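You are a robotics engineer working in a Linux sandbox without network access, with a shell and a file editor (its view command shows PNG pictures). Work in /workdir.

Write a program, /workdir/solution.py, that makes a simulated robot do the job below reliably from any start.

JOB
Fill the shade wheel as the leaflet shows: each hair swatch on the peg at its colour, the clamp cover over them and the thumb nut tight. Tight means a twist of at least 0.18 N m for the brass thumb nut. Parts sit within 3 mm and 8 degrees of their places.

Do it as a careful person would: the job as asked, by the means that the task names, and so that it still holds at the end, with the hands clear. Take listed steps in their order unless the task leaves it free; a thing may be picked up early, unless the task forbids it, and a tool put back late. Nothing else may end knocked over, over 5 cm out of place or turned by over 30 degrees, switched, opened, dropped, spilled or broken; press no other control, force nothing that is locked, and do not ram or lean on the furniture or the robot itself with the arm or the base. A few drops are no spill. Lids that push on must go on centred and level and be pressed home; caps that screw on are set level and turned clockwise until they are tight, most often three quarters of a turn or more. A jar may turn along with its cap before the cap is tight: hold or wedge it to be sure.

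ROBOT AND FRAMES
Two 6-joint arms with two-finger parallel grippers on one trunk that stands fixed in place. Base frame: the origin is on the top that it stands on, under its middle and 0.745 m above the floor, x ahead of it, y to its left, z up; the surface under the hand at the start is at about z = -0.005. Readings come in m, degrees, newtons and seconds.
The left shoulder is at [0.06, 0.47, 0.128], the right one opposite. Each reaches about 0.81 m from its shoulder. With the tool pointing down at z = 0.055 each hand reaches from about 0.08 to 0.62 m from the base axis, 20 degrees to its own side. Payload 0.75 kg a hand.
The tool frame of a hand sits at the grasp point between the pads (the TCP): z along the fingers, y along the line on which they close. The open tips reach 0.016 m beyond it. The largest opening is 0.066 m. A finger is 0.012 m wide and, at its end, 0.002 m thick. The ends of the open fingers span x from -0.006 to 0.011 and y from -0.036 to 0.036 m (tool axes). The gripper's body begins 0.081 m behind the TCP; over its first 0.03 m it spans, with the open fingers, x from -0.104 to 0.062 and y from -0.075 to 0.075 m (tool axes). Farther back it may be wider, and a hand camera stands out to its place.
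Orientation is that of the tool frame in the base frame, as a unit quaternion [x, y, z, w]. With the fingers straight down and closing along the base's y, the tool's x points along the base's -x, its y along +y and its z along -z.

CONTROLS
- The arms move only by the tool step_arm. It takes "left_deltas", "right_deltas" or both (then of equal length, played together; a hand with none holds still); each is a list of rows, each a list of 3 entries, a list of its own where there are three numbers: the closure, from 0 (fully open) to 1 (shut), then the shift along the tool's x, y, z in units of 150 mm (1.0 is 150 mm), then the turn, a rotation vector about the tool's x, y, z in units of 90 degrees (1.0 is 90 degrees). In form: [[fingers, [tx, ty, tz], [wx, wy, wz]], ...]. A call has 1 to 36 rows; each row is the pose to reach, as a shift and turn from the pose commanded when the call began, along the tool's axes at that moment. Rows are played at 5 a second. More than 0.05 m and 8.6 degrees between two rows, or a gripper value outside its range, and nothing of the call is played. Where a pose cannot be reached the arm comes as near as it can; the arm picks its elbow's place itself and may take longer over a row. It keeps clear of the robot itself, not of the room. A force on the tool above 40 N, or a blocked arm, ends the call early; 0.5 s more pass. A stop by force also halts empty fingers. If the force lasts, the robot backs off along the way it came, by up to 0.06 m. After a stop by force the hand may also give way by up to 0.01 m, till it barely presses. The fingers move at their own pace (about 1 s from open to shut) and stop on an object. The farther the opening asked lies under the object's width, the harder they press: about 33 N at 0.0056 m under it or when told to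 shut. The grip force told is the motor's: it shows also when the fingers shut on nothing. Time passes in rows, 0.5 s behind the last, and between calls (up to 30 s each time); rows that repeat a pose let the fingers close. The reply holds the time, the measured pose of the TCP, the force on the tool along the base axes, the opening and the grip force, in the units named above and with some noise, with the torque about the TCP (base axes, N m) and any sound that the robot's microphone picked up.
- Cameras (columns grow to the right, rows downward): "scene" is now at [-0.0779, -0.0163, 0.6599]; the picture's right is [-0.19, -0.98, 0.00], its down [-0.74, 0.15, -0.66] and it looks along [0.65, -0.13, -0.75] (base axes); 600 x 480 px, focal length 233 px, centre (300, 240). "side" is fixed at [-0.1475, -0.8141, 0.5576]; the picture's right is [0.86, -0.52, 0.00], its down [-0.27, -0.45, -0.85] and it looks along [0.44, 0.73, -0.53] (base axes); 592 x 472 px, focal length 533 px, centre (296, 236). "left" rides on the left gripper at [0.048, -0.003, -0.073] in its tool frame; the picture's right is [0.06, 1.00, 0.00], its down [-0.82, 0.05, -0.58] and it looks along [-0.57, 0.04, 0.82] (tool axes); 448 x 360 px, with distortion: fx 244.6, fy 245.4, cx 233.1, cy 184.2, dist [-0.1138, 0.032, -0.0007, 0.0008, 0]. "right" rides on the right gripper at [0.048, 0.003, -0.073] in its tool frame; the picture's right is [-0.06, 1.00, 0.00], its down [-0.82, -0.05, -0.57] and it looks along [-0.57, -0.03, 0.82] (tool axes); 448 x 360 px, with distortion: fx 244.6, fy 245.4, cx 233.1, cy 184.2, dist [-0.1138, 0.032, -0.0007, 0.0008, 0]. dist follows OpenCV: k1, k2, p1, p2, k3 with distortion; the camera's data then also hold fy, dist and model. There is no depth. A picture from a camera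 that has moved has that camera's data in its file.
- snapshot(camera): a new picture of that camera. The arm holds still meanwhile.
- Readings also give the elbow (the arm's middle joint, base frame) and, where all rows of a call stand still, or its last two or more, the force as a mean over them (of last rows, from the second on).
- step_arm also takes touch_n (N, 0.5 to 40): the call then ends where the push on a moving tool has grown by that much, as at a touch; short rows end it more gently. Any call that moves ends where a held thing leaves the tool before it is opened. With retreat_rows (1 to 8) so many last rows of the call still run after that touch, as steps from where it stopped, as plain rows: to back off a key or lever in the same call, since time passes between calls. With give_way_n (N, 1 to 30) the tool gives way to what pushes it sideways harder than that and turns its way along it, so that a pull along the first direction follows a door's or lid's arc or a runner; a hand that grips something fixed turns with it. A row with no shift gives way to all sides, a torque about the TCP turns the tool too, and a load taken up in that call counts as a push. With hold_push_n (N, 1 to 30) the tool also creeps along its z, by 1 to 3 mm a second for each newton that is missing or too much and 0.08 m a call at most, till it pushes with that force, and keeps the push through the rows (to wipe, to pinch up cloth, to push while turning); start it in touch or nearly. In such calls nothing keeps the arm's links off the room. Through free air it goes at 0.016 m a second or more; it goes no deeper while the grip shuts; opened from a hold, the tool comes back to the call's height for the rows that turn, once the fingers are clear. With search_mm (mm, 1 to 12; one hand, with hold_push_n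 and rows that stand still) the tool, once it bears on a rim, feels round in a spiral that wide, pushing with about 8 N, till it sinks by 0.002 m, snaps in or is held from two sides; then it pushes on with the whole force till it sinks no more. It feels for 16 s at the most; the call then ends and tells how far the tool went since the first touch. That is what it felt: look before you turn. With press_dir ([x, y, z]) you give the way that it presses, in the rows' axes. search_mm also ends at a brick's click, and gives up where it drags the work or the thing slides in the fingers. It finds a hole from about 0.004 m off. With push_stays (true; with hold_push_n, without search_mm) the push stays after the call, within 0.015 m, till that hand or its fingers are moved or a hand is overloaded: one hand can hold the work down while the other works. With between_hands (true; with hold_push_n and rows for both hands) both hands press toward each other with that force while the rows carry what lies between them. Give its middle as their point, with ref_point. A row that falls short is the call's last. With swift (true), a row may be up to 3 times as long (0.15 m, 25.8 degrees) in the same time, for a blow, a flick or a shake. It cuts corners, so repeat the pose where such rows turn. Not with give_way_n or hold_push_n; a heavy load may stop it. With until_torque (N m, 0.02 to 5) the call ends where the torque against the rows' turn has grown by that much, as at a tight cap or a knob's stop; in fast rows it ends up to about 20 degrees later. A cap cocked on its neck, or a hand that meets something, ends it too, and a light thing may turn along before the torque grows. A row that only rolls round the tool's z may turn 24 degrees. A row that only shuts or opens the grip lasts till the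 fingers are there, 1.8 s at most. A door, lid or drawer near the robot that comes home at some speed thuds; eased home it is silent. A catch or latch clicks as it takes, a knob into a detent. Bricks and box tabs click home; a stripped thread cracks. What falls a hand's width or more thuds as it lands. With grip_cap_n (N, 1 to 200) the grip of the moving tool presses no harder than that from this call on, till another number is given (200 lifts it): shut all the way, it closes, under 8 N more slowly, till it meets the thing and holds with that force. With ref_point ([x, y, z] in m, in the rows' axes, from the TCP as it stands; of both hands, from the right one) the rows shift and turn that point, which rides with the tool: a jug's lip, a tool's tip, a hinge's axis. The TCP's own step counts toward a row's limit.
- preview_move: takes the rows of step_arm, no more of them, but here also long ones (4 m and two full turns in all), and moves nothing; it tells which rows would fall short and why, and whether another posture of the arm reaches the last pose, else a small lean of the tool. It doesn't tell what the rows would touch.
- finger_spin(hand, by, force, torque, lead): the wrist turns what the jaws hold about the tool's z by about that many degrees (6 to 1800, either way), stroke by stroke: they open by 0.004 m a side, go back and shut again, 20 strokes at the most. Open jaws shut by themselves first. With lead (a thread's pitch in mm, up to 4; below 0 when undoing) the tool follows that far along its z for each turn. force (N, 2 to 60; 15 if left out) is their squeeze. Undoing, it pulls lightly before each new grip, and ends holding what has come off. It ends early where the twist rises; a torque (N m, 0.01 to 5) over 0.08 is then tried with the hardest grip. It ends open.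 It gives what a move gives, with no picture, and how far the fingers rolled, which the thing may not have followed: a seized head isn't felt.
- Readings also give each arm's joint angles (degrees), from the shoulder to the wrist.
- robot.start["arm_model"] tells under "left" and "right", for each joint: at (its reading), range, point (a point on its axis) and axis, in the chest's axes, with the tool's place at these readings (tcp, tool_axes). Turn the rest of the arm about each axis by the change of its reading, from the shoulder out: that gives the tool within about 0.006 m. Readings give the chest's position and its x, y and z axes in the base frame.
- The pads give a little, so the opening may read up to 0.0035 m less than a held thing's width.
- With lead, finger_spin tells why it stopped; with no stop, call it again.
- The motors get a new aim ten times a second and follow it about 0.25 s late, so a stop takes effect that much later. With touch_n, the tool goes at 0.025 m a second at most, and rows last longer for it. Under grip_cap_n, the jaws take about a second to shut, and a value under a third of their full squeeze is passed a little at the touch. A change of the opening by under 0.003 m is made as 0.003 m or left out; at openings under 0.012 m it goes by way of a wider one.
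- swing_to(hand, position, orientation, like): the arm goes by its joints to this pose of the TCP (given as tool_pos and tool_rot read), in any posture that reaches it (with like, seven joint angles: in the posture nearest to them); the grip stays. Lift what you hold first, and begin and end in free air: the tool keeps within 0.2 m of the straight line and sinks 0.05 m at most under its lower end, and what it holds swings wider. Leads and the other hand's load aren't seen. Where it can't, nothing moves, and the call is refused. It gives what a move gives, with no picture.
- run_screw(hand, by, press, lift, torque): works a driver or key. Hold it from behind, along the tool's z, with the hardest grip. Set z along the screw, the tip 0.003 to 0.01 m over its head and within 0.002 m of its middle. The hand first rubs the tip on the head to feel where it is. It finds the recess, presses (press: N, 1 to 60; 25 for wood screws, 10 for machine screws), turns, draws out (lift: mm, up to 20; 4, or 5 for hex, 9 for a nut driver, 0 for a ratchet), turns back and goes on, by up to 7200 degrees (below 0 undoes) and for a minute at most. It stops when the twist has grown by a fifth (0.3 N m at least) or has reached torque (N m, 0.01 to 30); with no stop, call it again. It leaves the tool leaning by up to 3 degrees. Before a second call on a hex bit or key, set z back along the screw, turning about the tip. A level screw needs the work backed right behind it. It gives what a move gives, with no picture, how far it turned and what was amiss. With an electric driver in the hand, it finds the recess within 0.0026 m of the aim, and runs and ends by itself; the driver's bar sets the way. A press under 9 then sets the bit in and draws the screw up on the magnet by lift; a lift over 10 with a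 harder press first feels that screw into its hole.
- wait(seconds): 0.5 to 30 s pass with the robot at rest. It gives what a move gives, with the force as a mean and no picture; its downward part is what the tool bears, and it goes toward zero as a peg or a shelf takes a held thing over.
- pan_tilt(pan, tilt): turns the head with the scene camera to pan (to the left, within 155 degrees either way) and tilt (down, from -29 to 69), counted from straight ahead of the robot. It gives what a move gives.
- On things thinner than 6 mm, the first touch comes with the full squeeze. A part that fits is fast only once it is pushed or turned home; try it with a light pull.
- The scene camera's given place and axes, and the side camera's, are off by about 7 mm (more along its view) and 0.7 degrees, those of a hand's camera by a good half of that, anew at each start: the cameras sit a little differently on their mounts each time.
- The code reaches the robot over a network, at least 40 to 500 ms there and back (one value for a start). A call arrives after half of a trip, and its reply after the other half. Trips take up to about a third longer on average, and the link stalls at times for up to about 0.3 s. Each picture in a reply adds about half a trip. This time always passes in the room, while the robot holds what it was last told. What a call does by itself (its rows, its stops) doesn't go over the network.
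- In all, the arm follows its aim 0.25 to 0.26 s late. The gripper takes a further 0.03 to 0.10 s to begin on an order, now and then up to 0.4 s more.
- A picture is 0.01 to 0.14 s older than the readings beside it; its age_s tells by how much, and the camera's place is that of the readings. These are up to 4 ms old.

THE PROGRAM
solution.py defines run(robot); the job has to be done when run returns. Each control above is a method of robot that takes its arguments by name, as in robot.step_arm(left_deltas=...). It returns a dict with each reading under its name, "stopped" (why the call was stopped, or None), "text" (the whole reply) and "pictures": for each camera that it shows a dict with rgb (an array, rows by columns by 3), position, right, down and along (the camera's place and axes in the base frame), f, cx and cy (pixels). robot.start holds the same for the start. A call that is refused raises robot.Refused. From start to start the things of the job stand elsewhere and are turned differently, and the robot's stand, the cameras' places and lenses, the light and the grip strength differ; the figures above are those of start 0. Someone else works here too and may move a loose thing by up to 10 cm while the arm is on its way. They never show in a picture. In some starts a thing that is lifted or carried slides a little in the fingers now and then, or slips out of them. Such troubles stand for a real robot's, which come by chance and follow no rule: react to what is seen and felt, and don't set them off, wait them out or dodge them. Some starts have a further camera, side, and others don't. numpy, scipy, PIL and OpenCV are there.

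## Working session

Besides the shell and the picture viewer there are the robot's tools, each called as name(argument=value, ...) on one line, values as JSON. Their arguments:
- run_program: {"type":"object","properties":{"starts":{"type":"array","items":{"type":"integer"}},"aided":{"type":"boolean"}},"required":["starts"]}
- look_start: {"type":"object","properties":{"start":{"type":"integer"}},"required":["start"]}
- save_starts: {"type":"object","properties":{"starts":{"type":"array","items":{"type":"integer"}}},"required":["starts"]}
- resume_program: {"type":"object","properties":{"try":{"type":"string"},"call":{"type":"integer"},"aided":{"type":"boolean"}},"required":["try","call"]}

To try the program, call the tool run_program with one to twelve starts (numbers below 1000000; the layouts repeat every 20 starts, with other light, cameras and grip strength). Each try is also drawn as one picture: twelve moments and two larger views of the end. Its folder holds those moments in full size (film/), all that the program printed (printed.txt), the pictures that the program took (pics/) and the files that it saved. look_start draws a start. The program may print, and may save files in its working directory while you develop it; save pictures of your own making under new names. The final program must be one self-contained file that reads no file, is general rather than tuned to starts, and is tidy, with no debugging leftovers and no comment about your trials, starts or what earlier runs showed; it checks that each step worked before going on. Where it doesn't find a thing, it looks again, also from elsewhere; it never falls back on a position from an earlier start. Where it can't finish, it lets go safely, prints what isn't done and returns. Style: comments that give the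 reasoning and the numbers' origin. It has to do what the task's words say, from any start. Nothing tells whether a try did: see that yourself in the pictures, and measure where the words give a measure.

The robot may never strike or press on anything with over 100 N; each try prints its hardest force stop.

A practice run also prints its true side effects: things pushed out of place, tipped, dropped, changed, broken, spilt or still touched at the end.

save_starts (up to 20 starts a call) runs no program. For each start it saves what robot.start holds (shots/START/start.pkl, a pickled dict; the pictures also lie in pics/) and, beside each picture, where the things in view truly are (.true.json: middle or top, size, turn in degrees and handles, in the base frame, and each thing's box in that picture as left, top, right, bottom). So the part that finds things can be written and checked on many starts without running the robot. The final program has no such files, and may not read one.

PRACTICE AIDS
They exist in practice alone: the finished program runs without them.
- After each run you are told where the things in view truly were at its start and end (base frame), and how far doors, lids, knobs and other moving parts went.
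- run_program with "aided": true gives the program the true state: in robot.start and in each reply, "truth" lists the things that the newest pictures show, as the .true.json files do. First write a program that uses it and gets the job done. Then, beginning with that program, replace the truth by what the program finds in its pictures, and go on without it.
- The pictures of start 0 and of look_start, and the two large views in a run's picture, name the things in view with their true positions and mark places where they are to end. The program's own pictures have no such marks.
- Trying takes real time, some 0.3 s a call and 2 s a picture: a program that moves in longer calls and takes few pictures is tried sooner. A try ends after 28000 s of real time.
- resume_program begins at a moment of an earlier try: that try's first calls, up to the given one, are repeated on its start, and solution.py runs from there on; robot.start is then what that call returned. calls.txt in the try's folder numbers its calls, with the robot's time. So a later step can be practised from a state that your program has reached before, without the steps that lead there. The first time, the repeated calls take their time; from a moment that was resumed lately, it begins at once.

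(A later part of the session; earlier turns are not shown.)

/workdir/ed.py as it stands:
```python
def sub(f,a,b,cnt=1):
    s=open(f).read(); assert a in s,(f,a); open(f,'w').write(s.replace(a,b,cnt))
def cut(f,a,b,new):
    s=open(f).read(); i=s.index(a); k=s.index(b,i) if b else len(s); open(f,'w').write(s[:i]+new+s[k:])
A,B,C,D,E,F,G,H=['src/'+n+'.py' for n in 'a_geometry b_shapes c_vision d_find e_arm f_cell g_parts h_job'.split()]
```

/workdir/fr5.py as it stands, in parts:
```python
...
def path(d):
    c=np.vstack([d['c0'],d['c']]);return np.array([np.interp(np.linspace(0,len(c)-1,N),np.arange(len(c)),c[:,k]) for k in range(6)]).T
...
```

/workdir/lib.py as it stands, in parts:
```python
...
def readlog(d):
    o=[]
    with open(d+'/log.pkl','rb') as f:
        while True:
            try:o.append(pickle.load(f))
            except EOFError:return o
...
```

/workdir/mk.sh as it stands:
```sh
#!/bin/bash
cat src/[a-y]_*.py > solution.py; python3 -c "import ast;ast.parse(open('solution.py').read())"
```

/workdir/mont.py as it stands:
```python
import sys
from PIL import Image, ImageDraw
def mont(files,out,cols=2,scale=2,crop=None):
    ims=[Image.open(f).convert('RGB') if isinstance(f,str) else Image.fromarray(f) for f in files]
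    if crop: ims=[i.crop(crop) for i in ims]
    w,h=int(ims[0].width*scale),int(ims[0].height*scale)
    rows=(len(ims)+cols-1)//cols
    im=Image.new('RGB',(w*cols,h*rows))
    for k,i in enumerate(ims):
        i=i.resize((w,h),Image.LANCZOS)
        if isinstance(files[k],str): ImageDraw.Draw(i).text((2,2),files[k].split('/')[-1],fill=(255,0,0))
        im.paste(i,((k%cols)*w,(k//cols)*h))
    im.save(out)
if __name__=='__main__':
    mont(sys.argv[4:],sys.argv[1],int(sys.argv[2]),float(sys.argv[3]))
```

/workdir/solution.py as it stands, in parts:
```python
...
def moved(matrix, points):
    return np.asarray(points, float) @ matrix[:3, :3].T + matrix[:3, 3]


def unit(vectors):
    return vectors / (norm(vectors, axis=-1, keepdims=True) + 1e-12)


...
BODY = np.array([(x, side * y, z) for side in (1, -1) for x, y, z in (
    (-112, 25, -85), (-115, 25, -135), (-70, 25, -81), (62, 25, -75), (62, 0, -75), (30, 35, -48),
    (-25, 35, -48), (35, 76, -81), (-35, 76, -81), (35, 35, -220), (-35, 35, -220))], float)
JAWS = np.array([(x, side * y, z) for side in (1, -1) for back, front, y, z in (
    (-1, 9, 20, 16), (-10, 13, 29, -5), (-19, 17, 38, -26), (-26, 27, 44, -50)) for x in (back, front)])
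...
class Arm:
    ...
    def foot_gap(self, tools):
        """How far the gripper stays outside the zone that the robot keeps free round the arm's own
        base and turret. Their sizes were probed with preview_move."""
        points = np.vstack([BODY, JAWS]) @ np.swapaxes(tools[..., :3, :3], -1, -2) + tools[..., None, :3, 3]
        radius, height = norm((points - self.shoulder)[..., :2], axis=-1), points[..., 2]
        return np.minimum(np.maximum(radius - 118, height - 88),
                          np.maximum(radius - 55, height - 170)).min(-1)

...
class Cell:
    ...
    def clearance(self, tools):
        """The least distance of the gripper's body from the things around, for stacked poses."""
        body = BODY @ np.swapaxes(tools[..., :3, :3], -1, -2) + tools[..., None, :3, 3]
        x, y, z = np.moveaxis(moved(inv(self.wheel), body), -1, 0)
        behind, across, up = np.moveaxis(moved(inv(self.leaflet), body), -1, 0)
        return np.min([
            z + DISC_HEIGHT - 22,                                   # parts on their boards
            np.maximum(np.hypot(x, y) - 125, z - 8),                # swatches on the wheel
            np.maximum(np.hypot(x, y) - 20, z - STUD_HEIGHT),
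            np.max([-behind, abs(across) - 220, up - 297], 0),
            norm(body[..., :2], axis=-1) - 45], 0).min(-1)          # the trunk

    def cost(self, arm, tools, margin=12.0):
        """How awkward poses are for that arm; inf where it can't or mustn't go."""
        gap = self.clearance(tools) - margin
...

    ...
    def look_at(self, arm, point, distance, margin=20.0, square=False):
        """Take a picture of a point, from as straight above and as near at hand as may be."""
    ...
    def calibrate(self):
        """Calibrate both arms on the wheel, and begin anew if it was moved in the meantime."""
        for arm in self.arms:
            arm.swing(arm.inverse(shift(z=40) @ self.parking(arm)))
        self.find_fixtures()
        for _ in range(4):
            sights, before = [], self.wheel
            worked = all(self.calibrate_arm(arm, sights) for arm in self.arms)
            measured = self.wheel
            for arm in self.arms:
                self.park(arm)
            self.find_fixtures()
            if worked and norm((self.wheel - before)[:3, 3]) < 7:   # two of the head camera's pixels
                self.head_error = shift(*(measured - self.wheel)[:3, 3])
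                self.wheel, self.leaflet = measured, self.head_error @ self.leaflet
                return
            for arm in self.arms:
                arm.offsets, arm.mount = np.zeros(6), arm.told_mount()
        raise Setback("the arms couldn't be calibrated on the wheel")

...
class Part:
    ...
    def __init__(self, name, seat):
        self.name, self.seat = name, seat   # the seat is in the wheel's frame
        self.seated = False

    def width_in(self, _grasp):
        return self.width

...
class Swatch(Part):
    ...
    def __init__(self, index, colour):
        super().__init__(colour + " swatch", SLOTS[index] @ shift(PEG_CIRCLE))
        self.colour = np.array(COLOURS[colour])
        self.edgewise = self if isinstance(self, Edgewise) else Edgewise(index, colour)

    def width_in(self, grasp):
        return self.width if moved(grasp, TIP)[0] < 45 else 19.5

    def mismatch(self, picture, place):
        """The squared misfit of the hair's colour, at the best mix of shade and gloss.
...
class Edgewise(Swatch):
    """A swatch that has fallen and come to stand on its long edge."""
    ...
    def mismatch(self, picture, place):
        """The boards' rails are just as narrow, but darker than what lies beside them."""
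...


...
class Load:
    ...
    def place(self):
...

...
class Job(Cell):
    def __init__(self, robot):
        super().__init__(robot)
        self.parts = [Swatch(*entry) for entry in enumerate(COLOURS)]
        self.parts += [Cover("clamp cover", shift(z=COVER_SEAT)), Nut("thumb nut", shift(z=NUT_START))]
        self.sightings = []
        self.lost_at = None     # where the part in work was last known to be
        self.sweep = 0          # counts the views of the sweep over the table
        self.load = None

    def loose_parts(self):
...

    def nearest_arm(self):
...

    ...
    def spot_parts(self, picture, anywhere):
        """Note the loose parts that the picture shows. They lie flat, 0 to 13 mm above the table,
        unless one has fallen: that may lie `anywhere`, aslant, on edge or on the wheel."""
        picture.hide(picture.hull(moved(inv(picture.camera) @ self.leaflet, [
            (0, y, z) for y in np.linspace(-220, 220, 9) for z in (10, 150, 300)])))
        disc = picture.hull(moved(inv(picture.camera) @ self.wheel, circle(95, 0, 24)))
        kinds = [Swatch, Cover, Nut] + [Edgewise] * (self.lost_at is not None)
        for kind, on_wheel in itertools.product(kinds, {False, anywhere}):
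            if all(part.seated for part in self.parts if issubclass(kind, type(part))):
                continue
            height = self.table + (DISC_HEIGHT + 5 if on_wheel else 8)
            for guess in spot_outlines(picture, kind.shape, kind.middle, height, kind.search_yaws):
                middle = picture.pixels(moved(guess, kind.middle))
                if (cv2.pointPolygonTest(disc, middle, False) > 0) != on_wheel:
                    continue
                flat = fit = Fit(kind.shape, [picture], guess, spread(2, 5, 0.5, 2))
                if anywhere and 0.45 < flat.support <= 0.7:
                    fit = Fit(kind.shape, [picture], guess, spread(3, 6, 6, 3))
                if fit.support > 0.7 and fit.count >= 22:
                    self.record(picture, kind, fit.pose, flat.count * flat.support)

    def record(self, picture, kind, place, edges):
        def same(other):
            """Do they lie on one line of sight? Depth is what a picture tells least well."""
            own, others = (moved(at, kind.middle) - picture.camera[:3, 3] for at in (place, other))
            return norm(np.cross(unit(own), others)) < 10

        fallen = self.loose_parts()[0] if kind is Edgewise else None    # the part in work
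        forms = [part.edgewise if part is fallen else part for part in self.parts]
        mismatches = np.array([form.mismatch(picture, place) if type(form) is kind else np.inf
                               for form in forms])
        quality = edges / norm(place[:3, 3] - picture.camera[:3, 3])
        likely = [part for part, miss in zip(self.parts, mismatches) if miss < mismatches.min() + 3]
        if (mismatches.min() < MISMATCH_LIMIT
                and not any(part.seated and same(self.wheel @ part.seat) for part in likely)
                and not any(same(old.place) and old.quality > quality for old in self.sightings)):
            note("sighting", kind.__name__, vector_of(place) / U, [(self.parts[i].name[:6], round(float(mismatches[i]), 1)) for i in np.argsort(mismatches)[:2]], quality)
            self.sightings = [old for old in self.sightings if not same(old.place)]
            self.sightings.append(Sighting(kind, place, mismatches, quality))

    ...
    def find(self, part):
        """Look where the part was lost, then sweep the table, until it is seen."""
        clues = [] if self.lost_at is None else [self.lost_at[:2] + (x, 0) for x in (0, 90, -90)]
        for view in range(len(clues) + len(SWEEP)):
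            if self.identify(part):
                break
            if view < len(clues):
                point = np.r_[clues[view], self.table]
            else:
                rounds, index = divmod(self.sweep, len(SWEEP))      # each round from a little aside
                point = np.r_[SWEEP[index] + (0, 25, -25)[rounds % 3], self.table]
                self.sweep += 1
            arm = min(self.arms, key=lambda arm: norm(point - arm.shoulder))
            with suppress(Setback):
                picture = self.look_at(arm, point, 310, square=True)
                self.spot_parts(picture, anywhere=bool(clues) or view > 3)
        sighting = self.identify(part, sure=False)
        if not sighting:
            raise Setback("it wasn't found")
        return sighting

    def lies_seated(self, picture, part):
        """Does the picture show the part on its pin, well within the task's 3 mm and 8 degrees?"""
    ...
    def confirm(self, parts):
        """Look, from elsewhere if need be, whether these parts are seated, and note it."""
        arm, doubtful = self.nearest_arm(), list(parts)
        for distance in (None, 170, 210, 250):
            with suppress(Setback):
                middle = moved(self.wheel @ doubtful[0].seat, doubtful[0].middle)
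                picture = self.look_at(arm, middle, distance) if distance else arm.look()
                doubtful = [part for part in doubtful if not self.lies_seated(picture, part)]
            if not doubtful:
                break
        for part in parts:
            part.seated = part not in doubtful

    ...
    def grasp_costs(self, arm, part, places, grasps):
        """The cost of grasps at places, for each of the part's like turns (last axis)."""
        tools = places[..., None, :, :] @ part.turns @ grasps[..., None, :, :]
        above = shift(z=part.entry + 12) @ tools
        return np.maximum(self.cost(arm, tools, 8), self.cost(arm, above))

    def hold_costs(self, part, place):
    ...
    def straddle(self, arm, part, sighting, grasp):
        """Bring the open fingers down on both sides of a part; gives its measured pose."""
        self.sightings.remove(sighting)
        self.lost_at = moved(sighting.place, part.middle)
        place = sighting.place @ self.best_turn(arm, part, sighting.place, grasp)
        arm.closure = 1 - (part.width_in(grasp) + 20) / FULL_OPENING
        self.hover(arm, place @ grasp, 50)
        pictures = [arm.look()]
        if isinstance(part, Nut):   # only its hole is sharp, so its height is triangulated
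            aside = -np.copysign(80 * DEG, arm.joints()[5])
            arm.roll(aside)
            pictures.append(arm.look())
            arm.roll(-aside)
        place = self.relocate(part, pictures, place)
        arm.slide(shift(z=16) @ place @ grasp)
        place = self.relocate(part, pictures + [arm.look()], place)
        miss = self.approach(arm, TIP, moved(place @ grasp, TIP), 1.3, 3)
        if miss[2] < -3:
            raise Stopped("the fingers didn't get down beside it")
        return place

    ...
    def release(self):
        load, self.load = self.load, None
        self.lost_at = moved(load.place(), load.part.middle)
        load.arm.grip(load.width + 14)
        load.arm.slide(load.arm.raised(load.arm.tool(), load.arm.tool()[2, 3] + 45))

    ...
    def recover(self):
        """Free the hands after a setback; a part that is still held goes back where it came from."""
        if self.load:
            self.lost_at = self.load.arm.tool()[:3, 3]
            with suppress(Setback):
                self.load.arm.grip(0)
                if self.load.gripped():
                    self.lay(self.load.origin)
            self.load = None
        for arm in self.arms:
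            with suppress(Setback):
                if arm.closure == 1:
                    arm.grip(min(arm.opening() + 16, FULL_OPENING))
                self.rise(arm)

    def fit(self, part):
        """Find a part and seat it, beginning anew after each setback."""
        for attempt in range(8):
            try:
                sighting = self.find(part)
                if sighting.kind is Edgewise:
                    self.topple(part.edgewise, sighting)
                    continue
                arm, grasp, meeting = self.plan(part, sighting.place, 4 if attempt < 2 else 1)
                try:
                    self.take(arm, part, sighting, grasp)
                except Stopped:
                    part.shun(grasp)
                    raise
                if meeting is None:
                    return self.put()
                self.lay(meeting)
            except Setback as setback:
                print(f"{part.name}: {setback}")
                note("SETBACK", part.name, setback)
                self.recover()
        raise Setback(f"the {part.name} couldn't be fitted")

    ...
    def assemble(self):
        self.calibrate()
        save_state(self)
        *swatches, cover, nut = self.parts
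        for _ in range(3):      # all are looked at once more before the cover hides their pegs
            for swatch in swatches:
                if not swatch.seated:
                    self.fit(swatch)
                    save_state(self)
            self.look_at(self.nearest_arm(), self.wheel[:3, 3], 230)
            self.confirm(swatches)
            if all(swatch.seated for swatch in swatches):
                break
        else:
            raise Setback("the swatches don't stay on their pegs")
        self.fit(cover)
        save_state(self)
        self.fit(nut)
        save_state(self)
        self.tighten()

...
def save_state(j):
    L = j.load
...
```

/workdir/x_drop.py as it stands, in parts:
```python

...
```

```bash
cd /workdir && python3 - <<'E'
import cv2,numpy as np
ims=[cv2.resize(cv2.imread('runs/032_start'+n+'.jpg'),(672,540)) for n in('23/dbg/0059_part','25/dbg/0194_part','29/dbg/0348_part','29/dbg/0360_part')]
cv2.imwrite('/tmp/a.png',np.vstack([np.hstack(ims[:2]),np.hstack(ims[2:])]))
E
grep -l "SETBACK" runs/0[12]*/notes.txt | while read f; do grep -H "SETBACK" $f | grep -v dropped | head -3 | cut -c1-150; done
```

```text
runs/014_start0/notes.txt:[178 225s] SETBACK blue swatch it isn't where it was
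runs/014_start0/notes.txt:[326 390s] SETBACK brown swatch it didn't come to lie in its place
runs/014_start0/notes.txt:[354 424s] SETBACK brown swatch it didn't come to lie in its place
runs/014_start3/notes.txt:[337 523s] SETBACK brown swatch it didn't come to lie in its place
runs/014_start3/notes.txt:[363 557s] SETBACK brown swatch it didn't come to lie in its place
runs/014_start3/notes.txt:[389 592s] SETBACK brown swatch it didn't come to lie in its place
runs/018_start21/notes.txt:[386 415s] SETBACK thumb nut it isn't where it was
runs/018_start21/notes.txt:[390 420s] SETBACK thumb nut it isn't where it was
runs/018_start21/notes.txt:[404 435s] SETBACK thumb nut the right arm was stopped: stopped in row 8 (right hand): the held thing left the tool; the co
runs/018_start22/notes.txt:[313 396s] SETBACK brown swatch the left arm was stopped: stopped in row 2 (left hand): the force on the tool passed its li
runs/018_start22/notes.txt:[344 435s] SETBACK brown swatch the left arm was stopped: stopped in row 2 (left hand): the force on the tool passed its li
runs/018_start22/notes.txt:[380 487s] SETBACK brown swatch the right arm was stopped: stopped in row 1 (right hand): the force on the tool passed its 
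runs/019_start23/notes.txt:[384 576s] SETBACK brown swatch it isn't where it was
runs/019_start27/notes.txt:[562 614s] SETBACK thumb nut the wheel isn't where it was
runs/019_start27/notes.txt:[593 649s] SETBACK thumb nut the fingers didn't get round it
runs/019_start27/notes.txt:[623 682s] SETBACK thumb nut the fingers didn't get round it
runs/020_start31/notes.txt:[243 292s] SETBACK blue swatch it wasn't found
runs/021_start26/notes.txt:[132 195s] SETBACK green swatch the fingers didn't get down beside it
runs/021_start26/notes.txt:[145 213s] SETBACK green swatch the fingers didn't get down beside it
runs/021_start26/notes.txt:[158 231s] SETBACK green swatch the fingers didn't get down beside it
runs/021_start32/notes.txt:[145 230s] SETBACK green swatch stopped in row 5 (right hand): the arm was blocked (arm near the robot's body); the command
runs/021_start32/notes.txt:[157 247s] SETBACK green swatch the right arm refused: row 1 steps farther than a row can; nothing moved
runs/021_start32/notes.txt:[159 253s] SETBACK green swatch it wasn't found
runs/024_start28/notes.txt:[402 413s] SETBACK black swatch the left arm fell short
runs/024_start32/notes.txt:[315 474s] SETBACK white swatch it isn't where it was
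runs/024_start34/notes.txt:[110 160s] SETBACK yellow swatch the left arm fell short
runs/024_start34/notes.txt:[213 280s] SETBACK teal swatch the left arm fell short
runs/024_start34/notes.txt:[266 344s] SETBACK blue swatch the left arm fell short
runs/026_start39/notes.txt:[113 170s] SETBACK yellow swatch it isn't where it was
runs/026_start39/notes.txt:[449 592s] SETBACK clamp cover stopped in row 7 (left hand): the held thing left the tool; the commanded pose is now the me
runs/027_start37/notes.txt:[275 367s] SETBACK green swatch it isn't where it was
runs/027_start37/notes.txt:[285 380s] SETBACK green swatch it isn't where it was
runs/027_start37/notes.txt:[295 393s] SETBACK green swatch it isn't where it was
```

View /tmp/a.png

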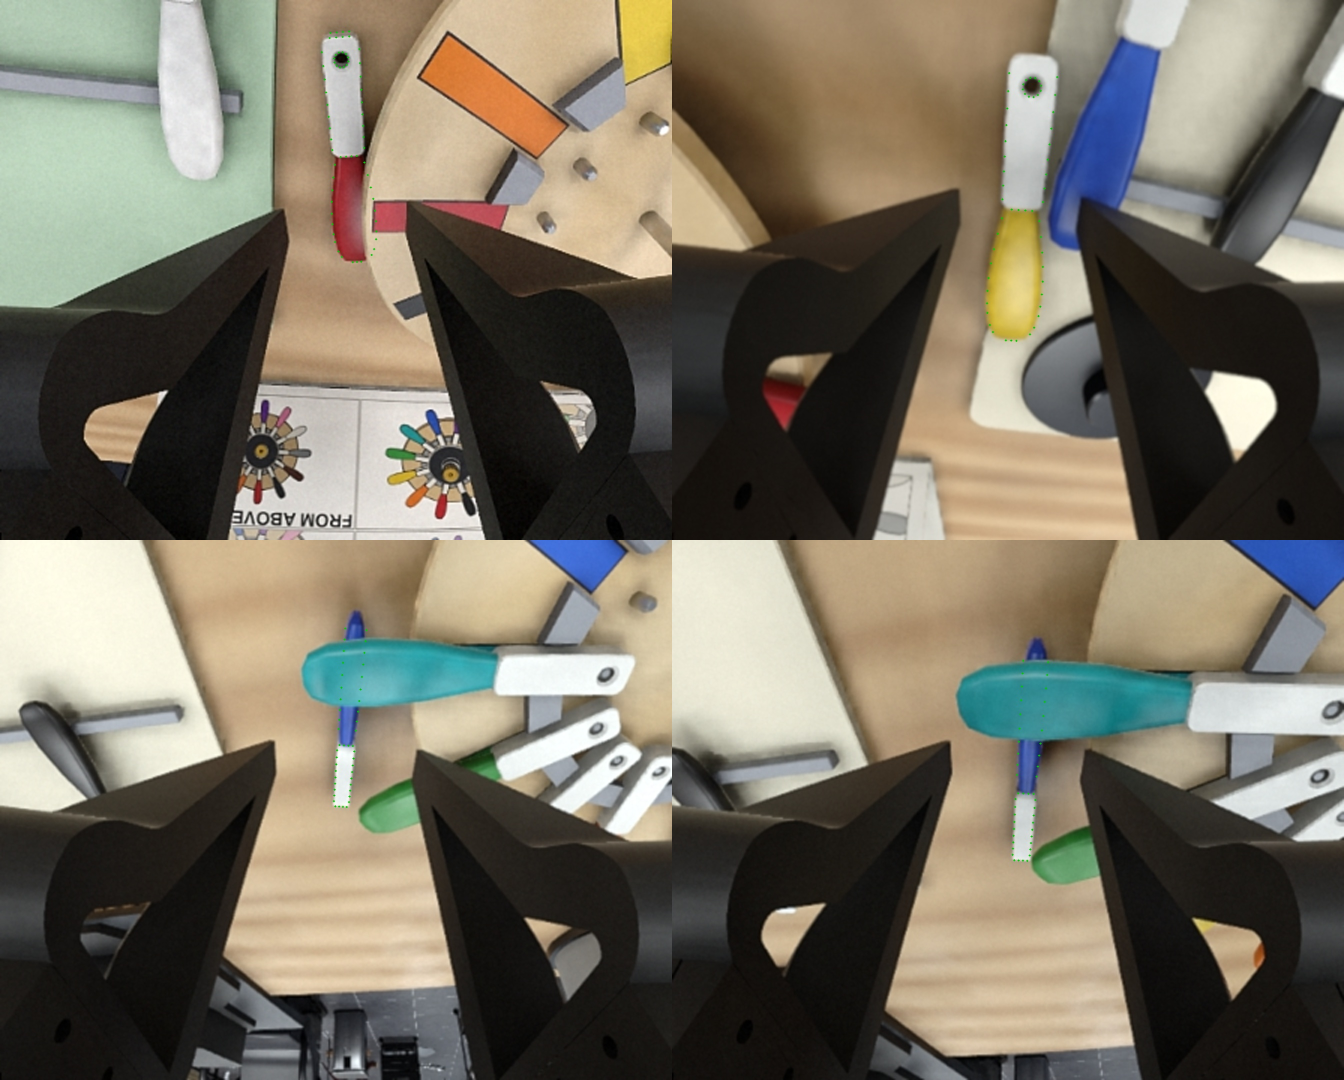

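```bash
cd /workdir && python3 - <<'E'
from ed import *
sub(A,'''def unit(vectors):''','''def carried(matrices, points):
    """A list of points, moved by each of a stack of poses."""
    return points @ np.swapaxes(matrices[..., :3, :3], -1, -2) + matrices[..., None, :3, 3]


def unit(vectors):''')
sub(E,'np.vstack([BODY, JAWS]) @ np.swapaxes(tools[..., :3, :3], -1, -2) + tools[..., None, :3, 3]','carried(tools, np.vstack([BODY, JAWS]))')
sub(F,'BODY @ np.swapaxes(tools[..., :3, :3], -1, -2) + tools[..., None, :3, 3]','carried(tools, BODY)')
sub(H,'''        return np.maximum(self.cost(arm, tools, 8), self.cost(arm, above))
''','''        x, y, z = np.moveaxis(carried(inv(self.wheel) @ tools, JAWS), -1, 0)
        under_rim = (z.min(-1) < -15) & np.any((z < 3) & (np.hypot(x, y) < 89), -1)
        return np.where(under_rim, np.inf, np.maximum(self.cost(arm, tools, 8), self.cost(arm, above)))
''')
sub(G,'''        self.seated = False
''','''        self.seated = False
        self.last_at = None                 # where it was when last handled
''')
sub(H,'''        self.lost_at = None     # where the part in work was last known to be
''','')
sub(H,'''        kinds = [Swatch, Cover, Nut] + [Edgewise] * (self.lost_at is not None)
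        for kind, on_wheel in itertools.product(kinds, {False, anywhere}):
            if all(part.seated for part in self.parts if issubclass(kind, type(part))):
                continue
''','''        for kind, on_wheel in itertools.product((Swatch, Edgewise, Cover, Nut), {False, anywhere}):
            if not any(part.seen_as(kind) for part in self.loose_parts()):
                continue
''')
sub(H,'''        fallen = self.loose_parts()[0] if kind is Edgewise else None    # the part in work
        forms = [part.edgewise if part is fallen else part for part in self.parts]
        mismatches = np.array([form.mismatch(picture, place) if type(form) is kind else np.inf
                               for form in forms])
''','''        forms = [part.seen_as(kind) for part in self.parts]
        mismatches = np.array([form.mismatch(picture, place) if form else np.inf for form in forms])
''')
sub(G,'''    def width_in(self, _grasp):
''','''    def seen_as(self, kind):
        """The part in the form of that kind, or None if it can't have it."""
        return self if type(self) is kind else None

    def width_in(self, _grasp):
''')
sub(G,'''        self.edgewise = self if isinstance(self, Edgewise) else Edgewise(index, colour)
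''','''        self.edgewise = self if isinstance(self, Edgewise) else Edgewise(index, colour)

    def seen_as(self, kind):
        return self.edgewise if kind is Edgewise and self.last_at is not None else super().seen_as(kind)
''')
sub(H,'[] if self.lost_at is None else [self.lost_at[:2]','[] if part.last_at is None else [part.last_at[:2]')
sub(H,'self.lost_at = moved(sighting.place','part.last_at = moved(sighting.place')
sub(H,'self.lost_at = moved(load.place()','load.part.last_at = moved(load.place()')
sub(H,'''        self.lost_at = None
''','')
sub(H,'self.lost_at = self.load.arm','self.load.part.last_at = self.load.arm')
sub(H,'def fit(self, part):','def fit(self, part, attempts=10):')
sub(H,'for attempt in range(8):','for attempt in range(attempts):')
cut(H,'''        for _ in range(3):      # all are looked at once more''','''            if all(swatch.seated for swatch in swatches):''','''        for _ in range(4):
            for swatch in swatches:
                if not swatch.seated:
                    with suppress(Setback):     # one that is hemmed in comes free as the others go
                        self.fit(swatch, attempts=5)
                    save_state(self)
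            # All are looked at once more before the cover hides their pegs.
            self.look_at(self.nearest_arm(), self.wheel[:3, 3], 230)
            self.confirm([swatch for swatch in swatches if swatch.seated])
''')
sub(H,'''        for distance in (None, 170, 210, 250):
            with suppress(Setback):''','''        for distance in (None, 170, 210, 250):
            if not doubtful:
                break
            with suppress(Setback):''')
sub(H,'''self.lies_seated(picture, part)]
            if not doubtful:
                break
''','''self.lies_seated(picture, part)]
''')
E
grep -n "lost_at" src/*.py; ./mk.sh; (cat x_drop.py; echo "MODE = 1") >> solution.py; python3 -c "import solution"
```

```text
(no output)
```

run_program(starts=[25,24,31])

```text
start 25: the program ran to its end; ended at 1927 s after 1608 calls; force stops 0; side effects: none; picture: runs/033_start25/film.png
truly, at the start (base frame, m): shade wheel stand middle [0.353, -0.014, 0.039], turned -8.0 degrees; red hair swatch middle [0.306, -0.26, 0.017], turned 12.0 degrees; orange hair swatch middle [0.337, -0.407, 0.017], turned 12.0 degrees; yellow hair swatch middle [0.247, 0.242, 0.017], turned 5.0 degrees; green hair swatch middle [0.348, -0.456, 0.017], turned 12.0 degrees; teal hair swatch middle [0.233, 0.391, 0.017], turned 5.0 degrees; blue hair swatch middle [0.257, 0.143, 0.017], turned 5.0 degrees; purple hair swatch middle [0.316, -0.309, 0.017], turned 12.0 degrees; pink hair swatch middle [0.242, 0.292, 0.017], turned 5.0 degrees; white hair swatch middle [0.295, -0.211, 0.017], turned 12.0 degrees; grey hair swatch middle [0.327, -0.358, 0.017], turned 12.0 degrees; brown hair swatch middle [0.238, 0.342, 0.017], turned 5.0 degrees; black hair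 swatch middle [0.252, 0.192, 0.017], turned 5.0 degrees; clamp cover middle [0.369, 0.196, 0.014], turned -164.0 degrees; brass thumb nut middle [0.418, -0.208, 0.014], turned -133.0 degrees; shade wheel leaflet middle [0.612, -0.056, 0.132], turned -77.0 degrees
truly, at the end (base frame, m): shade wheel stand middle [0.334, -0.007, 0.039], turned -30.0 degrees; red hair swatch middle [0.373, 0.06, 0.048], turned 60.0 degrees; orange hair swatch middle [0.401, 0.031, 0.048], turned 29.0 degrees; yellow hair swatch middle [0.411, -0.008, 0.048], turned 0.0 degrees; green hair swatch middle [0.496, -0.084, 0.008], turned 118.0 degrees; teal hair swatch middle [0.372, -0.074, 0.048], turned -61.0 degrees; blue hair swatch middle [0.289, 0.05, 0.004], turned -160.0 degrees; purple hair swatch middle [0.296, -0.074, 0.048], turned -120.0 degrees; pink hair swatch middle [0.267, -0.044, 0.048], turned -153.0 degrees; white hair swatch middle [0.258, -0.007, 0.048], turned 179.0 degrees; grey hair swatch middle [0.372, -0.294, 0.013], turned 102.0 degrees; brown hair swatch middle [0.295, 0.059, 0.048], turned 120.0 degrees; black hair swatch middle [0.328, 0.084, 0.004], turned 4.0 degrees; clamp cover middle [0.369, 0.195, 0.014], turned -164.0 degrees; brass thumb nut middle [0.437, -0.205, 0.014], turned -133.0 degrees; green parts board middle [0.391, -0.319, 0.006], turned -79.0 degrees
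tch: it or its seat is out of reach
blue swatch: it or its seat is out of reach
blue swatch: it or its seat is out of reach
blue swatch: it or its seat is out of reach
blue swatch: it or its seat is out of reach
pink swatch: it isn't in the fingers as it should be
pink swatch: it isn't where it was
grey swatch: it isn't where it was
grey swatch: it isn't where it was
grey swatch: it isn't in the fingers as it should be
grey swatch: it isn't where it was
grey swatch: it isn't where it was
black swatch: stopped in row 8 (left hand): the held thing left the tool; the commanded pose is now the measured one
black swatch: it or its seat is out of reach
black swatch: it or its seat is out of reach
black swatch: it or its seat is out of reach
black swatch: it or its seat is out of reach
blue swatch: it or its seat is out of reach
blue swatch: it or its seat is out of reach
blue swatch: it or its seat is out of reach
blue swatch: it or its seat is out of reach
blue swatch: it or its seat is out of reach
grey swatch: it isn't where it was
grey swatch: it isn't where it was
grey swatch: the fingers didn't get down beside it
grey swatch: it isn't where it was
grey swatch: it isn't where it was
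black swatch: it or its seat is out of reach
black swatch: it or its seat is out of reach
black swatch: it or its seat is out of reach
black swatch: it or its seat is out of reach
black swatch: it or its seat is out of reach
green swatch: it or its seat is out of reach
green swatch: it or its seat is out of reach
green swatch: it or its seat is out of reach
blue swatch: it or its seat is out of reach
blue swatch: it or its seat is out of reach
blue swatch: it or its seat is out of reach
blue swatch: it or its seat is out of reach
blue swatch: it or its seat is out of reach
grey swatch: it isn't where it was
grey swatch: it isn't where it was
grey swatch: it isn't where it was
grey swatch: it isn't where it was
grey swatch: it isn't in the fingers as it should be
black swatch: it or its seat is out of reach
black swatch: it or its seat is out of reach
black swatch: it or its seat is out of reach
black swatch: it or its seat is out of reach
black swatch: it or its seat is out of reach
Giving up: the swatches don't stay on their pegs
Not done: the green swatch isn't in its place; the blue swatch isn't in its place; the grey swatch isn't in its place; the black swatch isn't in its place; the clamp cover isn't in its place; the thumb nut isn't in its place; the thumb nut isn't tight

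start 24: the program ran to its end; ended at 2956 s after 2009 calls; force stops 1, the hardest at 40 N; side effects: none; picture: runs/033_start24/film.png
truly, at the start (base frame, m): shade wheel stand middle [0.292, -0.049, 0.031], turned 165.0 degrees; red hair swatch middle [0.286, -0.264, 0.009], turned 7.0 degrees; orange hair swatch middle [0.303, -0.413, 0.009], turned 7.0 degrees; yellow hair swatch middle [0.226, 0.214, 0.009], turned 9.0 degrees; green hair swatch middle [0.309, -0.463, 0.009], turned 7.0 degrees; teal hair swatch middle [0.203, 0.362, 0.009], turned 9.0 degrees; blue hair swatch middle [0.242, 0.115, 0.009], turned 9.0 degrees; purple hair swatch middle [0.292, -0.314, 0.009], turned 7.0 degrees; pink hair swatch middle [0.219, 0.264, 0.009], turned 9.0 degrees; white hair swatch middle [0.28, -0.214, 0.009], turned 7.0 degrees; grey hair swatch middle [0.298, -0.363, 0.009], turned 7.0 degrees; brown hair swatch middle [0.211, 0.313, 0.009], turned 9.0 degrees; black hair swatch middle [0.234, 0.165, 0.009], turned 9.0 degrees; clamp cover middle [0.349, 0.198, 0.006], turned -81.0 degrees; brass thumb nut middle [0.379, -0.228, 0.006], turned 18.0 degrees; cream parts board middle [0.275, 0.247, -0.002], turned -81.0 degrees
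truly, at the end (base frame, m): shade wheel stand middle [0.291, -0.048, 0.031], turned 165.0 degrees; red hair swatch middle [0.271, -0.122, 0.04], turned -105.0 degrees; orange hair swatch middle [0.237, -0.103, 0.04], turned -135.0 degrees; yellow hair swatch middle [0.217, -0.069, 0.04], turned -164.0 degrees; green hair swatch middle [0.217, -0.029, 0.04], turned 166.0 degrees; teal hair swatch middle [0.236, 0.004, 0.04], turned 138.0 degrees; blue hair swatch middle [0.257, 0.033, -0.004], turned 41.0 degrees; purple hair swatch middle [0.348, 0.024, -0.004], turned 137.0 degrees; pink hair swatch middle [0.346, 0.006, 0.04], turned 45.0 degrees; white hair swatch middle [0.365, -0.027, 0.04], turned 17.0 degrees; grey hair swatch middle [0.366, -0.067, 0.04], turned -14.0 degrees; brown hair swatch middle [0.346, -0.102, 0.04], turned -44.0 degrees; black hair swatch middle [0.311, -0.123, 0.04], turned -75.0 degrees; clamp cover middle [0.35, 0.201, 0.006], turned -81.0 degrees; brass thumb nut middle [0.377, -0.232, 0.006], turned 14.0 degrees; green parts board middle [0.347, -0.332, -0.002], turned -83.0 degrees
k swatch: the fingers didn't get down beside it
black swatch: the fingers didn't get down beside it
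black swatch: the fingers didn't get down beside it
yellow swatch: it isn't where it was
yellow swatch: it wasn't found
yellow swatch: it wasn't found
yellow swatch: it wasn't found
yellow swatch: it wasn't found
blue swatch: it or its seat is out of reach
blue swatch: it or its seat is out of reach
blue swatch: it or its seat is out of reach
blue swatch: it or its seat is out of reach
blue swatch: it or its seat is out of reach
purple swatch: it or its seat is out of reach
purple swatch: it or its seat is out of reach
purple swatch: it or its seat is out of reach
purple swatch: it or its seat is out of reach
purple swatch: it or its seat is out of reach
pink swatch: it isn't in the fingers as it should be
black swatch: the fingers didn't get down beside it
black swatch: the fingers didn't get down beside it
black swatch: it isn't where it was
black swatch: the fingers didn't get down beside it
black swatch: the fingers didn't get down beside it
yellow swatch: it wasn't found
yellow swatch: it wasn't found
yellow swatch: it wasn't found
yellow swatch: it wasn't found
yellow swatch: it wasn't found
blue swatch: it or its seat is out of reach
blue swatch: it or its seat is out of reach
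blue swatch: it or its seat is out of reach
blue swatch: it or its seat is out of reach
blue swatch: it or its seat is out of reach
purple swatch: it or its seat is out of reach
purple swatch: it or its seat is out of reach
purple swatch: it or its seat is out of reach
purple swatch: it or its seat is out of reach
purple swatch: it or its seat is out of reach
black swatch: the fingers didn't get down beside it
black swatch: the fingers didn't get down beside it
black swatch: the fingers didn't get down beside it
blue swatch: it or its seat is out of reach
blue swatch: it or its seat is out of reach
blue swatch: it or its seat is out of reach
blue swatch: it or its seat is out of reach
blue swatch: it or its seat is out of reach
purple swatch: it or its seat is out of reach
purple swatch: it or its seat is out of reach
purple swatch: it or its seat is out of reach
purple swatch: it or its seat is out of reach
purple swatch: it or its seat is out of reach
Giving up: the swatches don't stay on their pegs
Not done: the blue swatch isn't in its place; the purple swatch isn't in its place; the clamp cover isn't in its place; the thumb nut isn't in its place; the thumb nut isn't tight

start 31: the program ran to its end; ended at 1184 s after 1048 calls; force stops 2, the hardest at 40 N; side effects: none; picture: runs/033_start31/film.png
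truly, at the start (base frame, m): shade wheel stand middle [0.36, -0.078, 0.036], turned -89.0 degrees; red hair swatch middle [0.285, -0.274, 0.014], turned 2.0 degrees; orange hair swatch middle [0.291, -0.424, 0.014], turned 2.0 degrees; yellow hair swatch middle [0.297, 0.237, 0.014], turned -1.0 degrees; green hair swatch middle [0.293, -0.474, 0.014], turned 2.0 degrees; teal hair swatch middle [0.299, 0.387, 0.014], turned -1.0 degrees; blue hair swatch middle [0.296, 0.137, 0.014], turned -1.0 degrees; purple hair swatch middle [0.287, -0.324, 0.014], turned 2.0 degrees; pink hair swatch middle [0.298, 0.287, 0.014], turned -1.0 degrees; white hair swatch middle [0.283, -0.224, 0.014], turned 2.0 degrees; grey hair swatch middle [0.289, -0.374, 0.014], turned 2.0 degrees; brown hair swatch middle [0.298, 0.337, 0.014], turned -1.0 degrees; black hair swatch middle [0.297, 0.187, 0.014], turned -1.0 degrees; clamp cover middle [0.409, 0.155, 0.011], turned -167.0 degrees; brass thumb nut middle [0.377, -0.318, 0.011], turned 3.0 degrees; cream parts board middle [0.35, 0.261, 0.004], turned -91.0 degrees
truly, at the end (base frame, m): shade wheel stand middle [0.36, -0.078, 0.036], turned -89.0 degrees; red hair swatch middle [0.437, -0.077, 0.045], turned 1.0 degrees; orange hair swatch middle [0.429, -0.114, 0.045], turned -27.0 degrees; yellow hair swatch middle [0.4, -0.144, 0.045], turned -59.0 degrees; green hair swatch middle [0.387, -0.18, 0.034], turned -100.0 degrees; teal hair swatch middle [0.324, -0.145, 0.045], turned -119.0 degrees; blue hair swatch middle [0.294, -0.118, 0.045], turned -148.0 degrees; purple hair swatch middle [0.283, -0.079, 0.045], turned -179.0 degrees; pink hair swatch middle [0.293, -0.041, 0.045], turned 152.0 degrees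; white hair swatch middle [0.319, -0.013, 0.045], turned 124.0 degrees; grey hair swatch middle [0.327, 0.044, 0.006], turned 3.0 degrees; brown hair swatch middle [0.398, -0.01, 0.045], turned 61.0 degrees; black hair swatch middle [0.427, -0.04, 0.045], turned 28.0 degrees; clamp cover middle [0.409, 0.155, 0.011], turned -167.0 degrees; brass thumb nut middle [0.377, -0.318, 0.011], turned 3.0 degrees; green parts board middle [0.341, -0.347, 0.004], turned -88.0 degrees
: dropped
green swatch: it isn't where it was
green swatch: it isn't where it was
green swatch: it isn't where it was
green swatch: it isn't where it was
teal swatch: dropped
blue swatch: dropped
purple swatch: dropped
pink swatch: dropped
white swatch: dropped
grey swatch: dropped
brown swatch: dropped
brown swatch: the left arm refused: it found no way there; nothing moved
brown swatch: the left arm refused: it found no way there; nothing moved
brown swatch: the left arm refused: it found no way there; nothing moved
brown swatch: the left arm refused: it found no way there; nothing moved
black swatch: it isn't where it was
black swatch: dropped
black swatch: stopped in row 4 (left hand): the force on the tool passed its limit at 40 N (the readings are from after the stop); the commanded pose is now the measured one
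green swatch: it isn't where it was
green swatch: it or its seat is out of reach
green swatch: it or its seat is out of reach
green swatch: it or its seat is out of reach
green swatch: it or its seat is out of reach
grey swatch: it isn't where it was
grey swatch: it or its seat is out of reach
grey swatch: it or its seat is out of reach
grey swatch: it or its seat is out of reach
grey swatch: it or its seat is out of reach
brown swatch: it isn't where it was
brown swatch: it isn't in the fingers as it should be
brown swatch: it isn't where it was
green swatch: it or its seat is out of reach
green swatch: it or its seat is out of reach
green swatch: it or its seat is out of reach
green swatch: it or its seat is out of reach
green swatch: it or its seat is out of reach
grey swatch: it or its seat is out of reach
grey swatch: it or its seat is out of reach
grey swatch: it or its seat is out of reach
grey swatch: it or its seat is out of reach
grey swatch: it or its seat is out of reach
green swatch: it or its seat is out of reach
green swatch: it or its seat is out of reach
green swatch: it or its seat is out of reach
green swatch: it or its seat is out of reach
green swatch: it or its seat is out of reach
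grey swatch: it or its seat is out of reach
grey swatch: it or its seat is out of reach
grey swatch: it or its seat is out of reach
grey swatch: it or its seat is out of reach
grey swatch: it or its seat is out of reach
Giving up: the swatches don't stay on their pegs
Not done: the green swatch isn't in its place; the grey swatch isn't in its place; the clamp cover isn't in its place; the thumb nut isn't in its place; the thumb nut isn't tight
```

```bash
cd /workdir; ./mk.sh; echo == 25; grep -B7 -A6 "held thing left" runs/033_start25/notes.txt | grep -v sighting | cut -c1-170 | head -24; echo == 31; grep -n -m1 -B8 -A14 "REFUSED" runs/033_start31/notes.txt | cut -c1-170; echo == 24; grep -n "yellow" runs/033_start24/notes.txt | grep -v "('orange', [0-9]\.[0-9]), ('yellow" | cut -c1-170 | head -40
```

```text
== 25
[1310 1559s] meeting [187.36  41.49   1.99   0.00   0.00 144.00] 0.26 526
[1313 1564s] relocate [-0.18 -1.72 -2.82 -0.03 -0.22  0.17] 0.80 49 53 4.32 0.70
[1315 1565s] relocate [-0.09  0.34  0.14 -0.00 -0.09 -0.28] 0.82 100 100 4.35 0.84
[1316 1566s]    at 4.81 [-2.48 -2.66 -1.82] [4.10 0.70 8.40] 506.39
[1317 1567s]    at 4.81 [-2.87 -2.78 -0.42] [3.10 2.50 7.10] 506.68
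[1318 1568s]    at 4.81 [-2.97 -2.78 -0.42] [12.70 -5.50 -1.40] 506.67
[1321 1570s] held [ 0.41  1.03  2.99 -0.41  1.19 -0.41] 0.86 33 44 17.20
[1322 1573s] STOP stopped in row 8 (left hand): the held thing left the tool; the commanded pose is now the measured one 527.80
[1322 1573s] SETBACK black swatch stopped in row 8 (left hand): the held thing left the tool; the commanded pose is now the measured one
[1332 1583s] plan black swatch inf inf 0.04
[1332 1583s] SETBACK black swatch it or its seat is out of reach
[1332 1583s] plan black swatch inf inf 0.04
[1332 1583s] SETBACK black swatch it or its seat is out of reach
[1332 1583s] plan black swatch inf inf 0.04
== 31
413-[688 784s] plan brown swatch 7.07 1.65 0.65
414-[688 784s]   grasp left (28.5, 10, False)
415-[688 784s]   grasp right (28.5, -15, False)
416-[690 788s] meeting [202.36  -3.51  -2.30   0.00   0.00 144.00] 0.02 452
417-[693 792s] relocate [-0.73  0.01 -4.12  0.05  0.04 -0.45] 0.93 57 57 0.61 -5.34
418-[695 794s] relocate [-0.23 -0.01 -0.26  0.02  0.03  0.11] 0.85 104 105 1.41 -5.60
419-[696 795s]    at -3.48 [ 0.40 -0.35 -0.39] [ 3.90 -4.40  7.80] 556.81
420-[699 797s] held [-0.32  0.20  0.18  0.03  0.69 -0.17] 0.90 38 37 11.00
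421:[700 800s] REFUSED swing_to it found no way there; nothing moved
422-[700 800s] SETBACK brown swatch the left arm refused: it found no way there; nothing moved
423-[705 804s] held [ 0.12 -0.08  0.02  0.06  0.27  0.03] 0.95 40 40 11.00
424-[706 806s]    at -0.16 [ 0.49  0.21 -1.44] [ 5.50 -5.40  8.00] 557.78
425-[710 810s] plan brown swatch 7.41 1.99 0.65
426-[710 810s]   grasp left (28.5, 10, False)
427-[710 810s]   grasp right (28.5, -15, False)
428-[712 813s] meeting [202.36  -3.51  -2.30   0.00   0.00 144.00] 0.02 455
429-[715 818s] relocate [-0.51  0.82 -0.07 -0.03 -0.06 -0.61] 0.92 56 56 0.55 -5.67
430-[717 819s] relocate [-0.06  0.05  0.45  0.02  0.12  0.11] 0.88 107 109 1.12 -5.22
431-[718 820s]    at -3.12 [ 0.96  0.18 -0.24] [ 4.10 -4.40  8.60] 557.13
432-[721 822s] held [-0.33  0.09  0.21  0.06  0.69  0.44] 0.88 37 38 11.00
433-[722 825s] REFUSED swing_to it found no way there; nothing moved
434-[722 825s] SETBACK brown swatch the left arm refused: it found no way there; nothing moved
435-[727 829s] held [-0.06 -0.09  0.25  0.06  0.47  0.02] 0.93 39 38 11.00
== 24
133:[198 293s] sighting Swatch [184.85 207.98   1.31   0.04   0.04   8.44] [('yellow', 0.5), ('orange', 31.5)] 0.08
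136:[198 293s] plan yellow swatch 3.29 0.00 0.00
142:[209 307s] DROP yellow swatch [227.26 139.03 146.33  -2.94  -2.69 -46.50]
143:[213 311s] SETBACK yellow swatch dropped
147:[222 320s] sighting Swatch [178.54  72.47  -8.80  -0.02   0.04   7.54] [('yellow', 0.3), ('orange', 31.9)] 0.19
151:[222 320s] plan yellow swatch 2.48 0.64 0.35
158:[231 334s] SETBACK yellow swatch the fingers didn't get down beside it
159:[235 341s] sighting Swatch [179.21  72.35  -7.43  -0.02   0.20   7.71] [('yellow', 0.1), ('orange', 32.3)] 0.19
161:[235 341s] plan yellow swatch 4.46 1.52 0.35
170:[245 356s] SETBACK yellow swatch the fingers didn't get down beside it
171:[250 362s] sighting Swatch [179.16  72.29  -8.12  -0.03   0.28   7.42] [('yellow', 0.2), ('orange', 31.9)] 0.19
174:[250 362s] plan yellow swatch 6.46 2.51 0.35
183:[260 377s] SETBACK yellow swatch the fingers didn't get down beside it
184:[265 382s] sighting Swatch [178.94  72.34  -8.17  -0.03   0.26   7.73] [('yellow', 0.1), ('orange', 32.0)] 0.19
186:[265 382s] plan yellow swatch 6.46 2.59 0.35
195:[275 397s] SETBACK yellow swatch the fingers didn't get down beside it
212:[317 452s] sighting Swatch [180.77  71.85  -5.81   0.04   0.27   7.32] [('yellow', 0.2), ('orange', 32.2)] 0.11
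213:[317 452s] sighting Swatch [ 300.41   84.64    0.42   -0.18   -0.01 -174.71] [('yellow', 2.3), ('orange', 33.2)] 0.05
233:[348 496s] sighting Swatch [ 300.55   84.88    0.08   -0.17   -0.03 -174.44] [('yellow', 2.6), ('orange', 33.2)] 0.06
366:[523 694s] sighting Swatch [178.71  72.80  -9.18   0.04   0.11   7.46] [('yellow', 0.1), ('orange', 32.5)] 0.16
369:[527 701s] sighting Swatch [178.55  71.80 -10.18   0.04   0.13   7.41] [('yellow', 0.0), ('orange', 32.7)] 0.16
690:[1111 1474s] plan yellow swatch 4.58 2.13 0.35
693:[1115 1482s] SETBACK yellow swatch it isn't where it was
705:[1183 1604s] SETBACK yellow swatch it wasn't found
713:[1249 1727s] SETBACK yellow swatch it wasn't found
719:[1313 1846s] SETBACK yellow swatch it wasn't found
722:[1377 1965s] SETBACK yellow swatch it wasn't found
872:[1534 2157s] sighting Edgewise [282.09  96.86  -3.00  -0.01   0.00  12.87] [('brown ', 9.4), ('yellow', 35.1)] 0.06
875:[1597 2272s] SETBACK yellow swatch it wasn't found
877:[1661 2390s] SETBACK yellow swatch it wasn't found
879:[1725 2508s] SETBACK yellow swatch it wasn't found
882:[1791 2628s] SETBACK yellow swatch it wasn't found
883:[1855 2748s] SETBACK yellow swatch it wasn't found
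970:[1947 2882s] sighting Swatch [119.38  47.46  -7.91  -0.14   0.04 103.26] [('yellow', 0.8), ('orange', 30.8)] 0.11
971:[1947 2882s] plan yellow swatch 5.02 1.31 0.35
991:[1973 2914s] SEATED yellow swatch [-0.34 -0.25  1.26  0.33  0.02  0.37] 0.98 60
1038:[2008 2952s] SEATED yellow swatch [-0.23 -0.21 -0.17 -0.19 -0.45  0.34] 0.91 52
```

```bash
cd /workdir && cat > /tmp/q.py <<'E'
import sys;sys.path.insert(0,'/workdir')
from lib import *
L=readlog('runs/033_start31');last=None
for i,(n,k,r) in enumerate(L):
    if isinstance(r,str):
        print(i,n,np.array(k['position']),np.array(k['like']),'from',last['left_tool_pos'],last['left_joint angles'],last['right_tool_pos'],last['right_elbow']);
    elif n!='snapshot': last=r
E
python3 /tmp/q.py; grep -l REFUSED runs/0*/notes.txt
```

```text
701 swing_to [0.17 0.02 0.16] [  77.74   16.97    0.00   83.55   -4.35   72.55 -137.00] from [0.4121, 0.0471, 0.1475] [45.8, 44.8, 0.0, 36.8, 12.4, 98.7, 88.4] [0.2816, -0.4632, 0.2211] [-0.0179, -0.469, 0.4241]
724 swing_to [0.17 0.02 0.16] [  77.60   16.74    0.00   83.93   -4.21   71.87 -137.82] from [0.4103, 0.0474, 0.1477] [45.8, 44.9, 0.0, 36.6, 12.7, 99.2, 88.0] [0.2815, -0.4633, 0.2211] [-0.0179, -0.469, 0.4241]
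747 swing_to [0.17 0.02 0.16] [  77.61   17.14    0.00   83.28   -4.16   72.73 -136.58] from [0.4101, 0.0474, 0.1482] [45.8, 44.5, 0.0, 37.4, 12.9, 98.7, 87.2] [0.2814, -0.4633, 0.2211] [-0.0179, -0.469, 0.4241]
770 swing_to [0.17 0.02 0.16] [  77.74   16.80    0.00   83.84   -4.38   72.16 -137.09] from [0.4108, 0.0478, 0.1478] [45.8, 44.5, 0.0, 37.4, 12.6, 98.6, 87.3] [0.2814, -0.4633, 0.2211] [-0.0179, -0.469, 0.4241]
runs/021_start26/notes.txt
runs/021_start32/notes.txt
runs/033_start31/notes.txt
```

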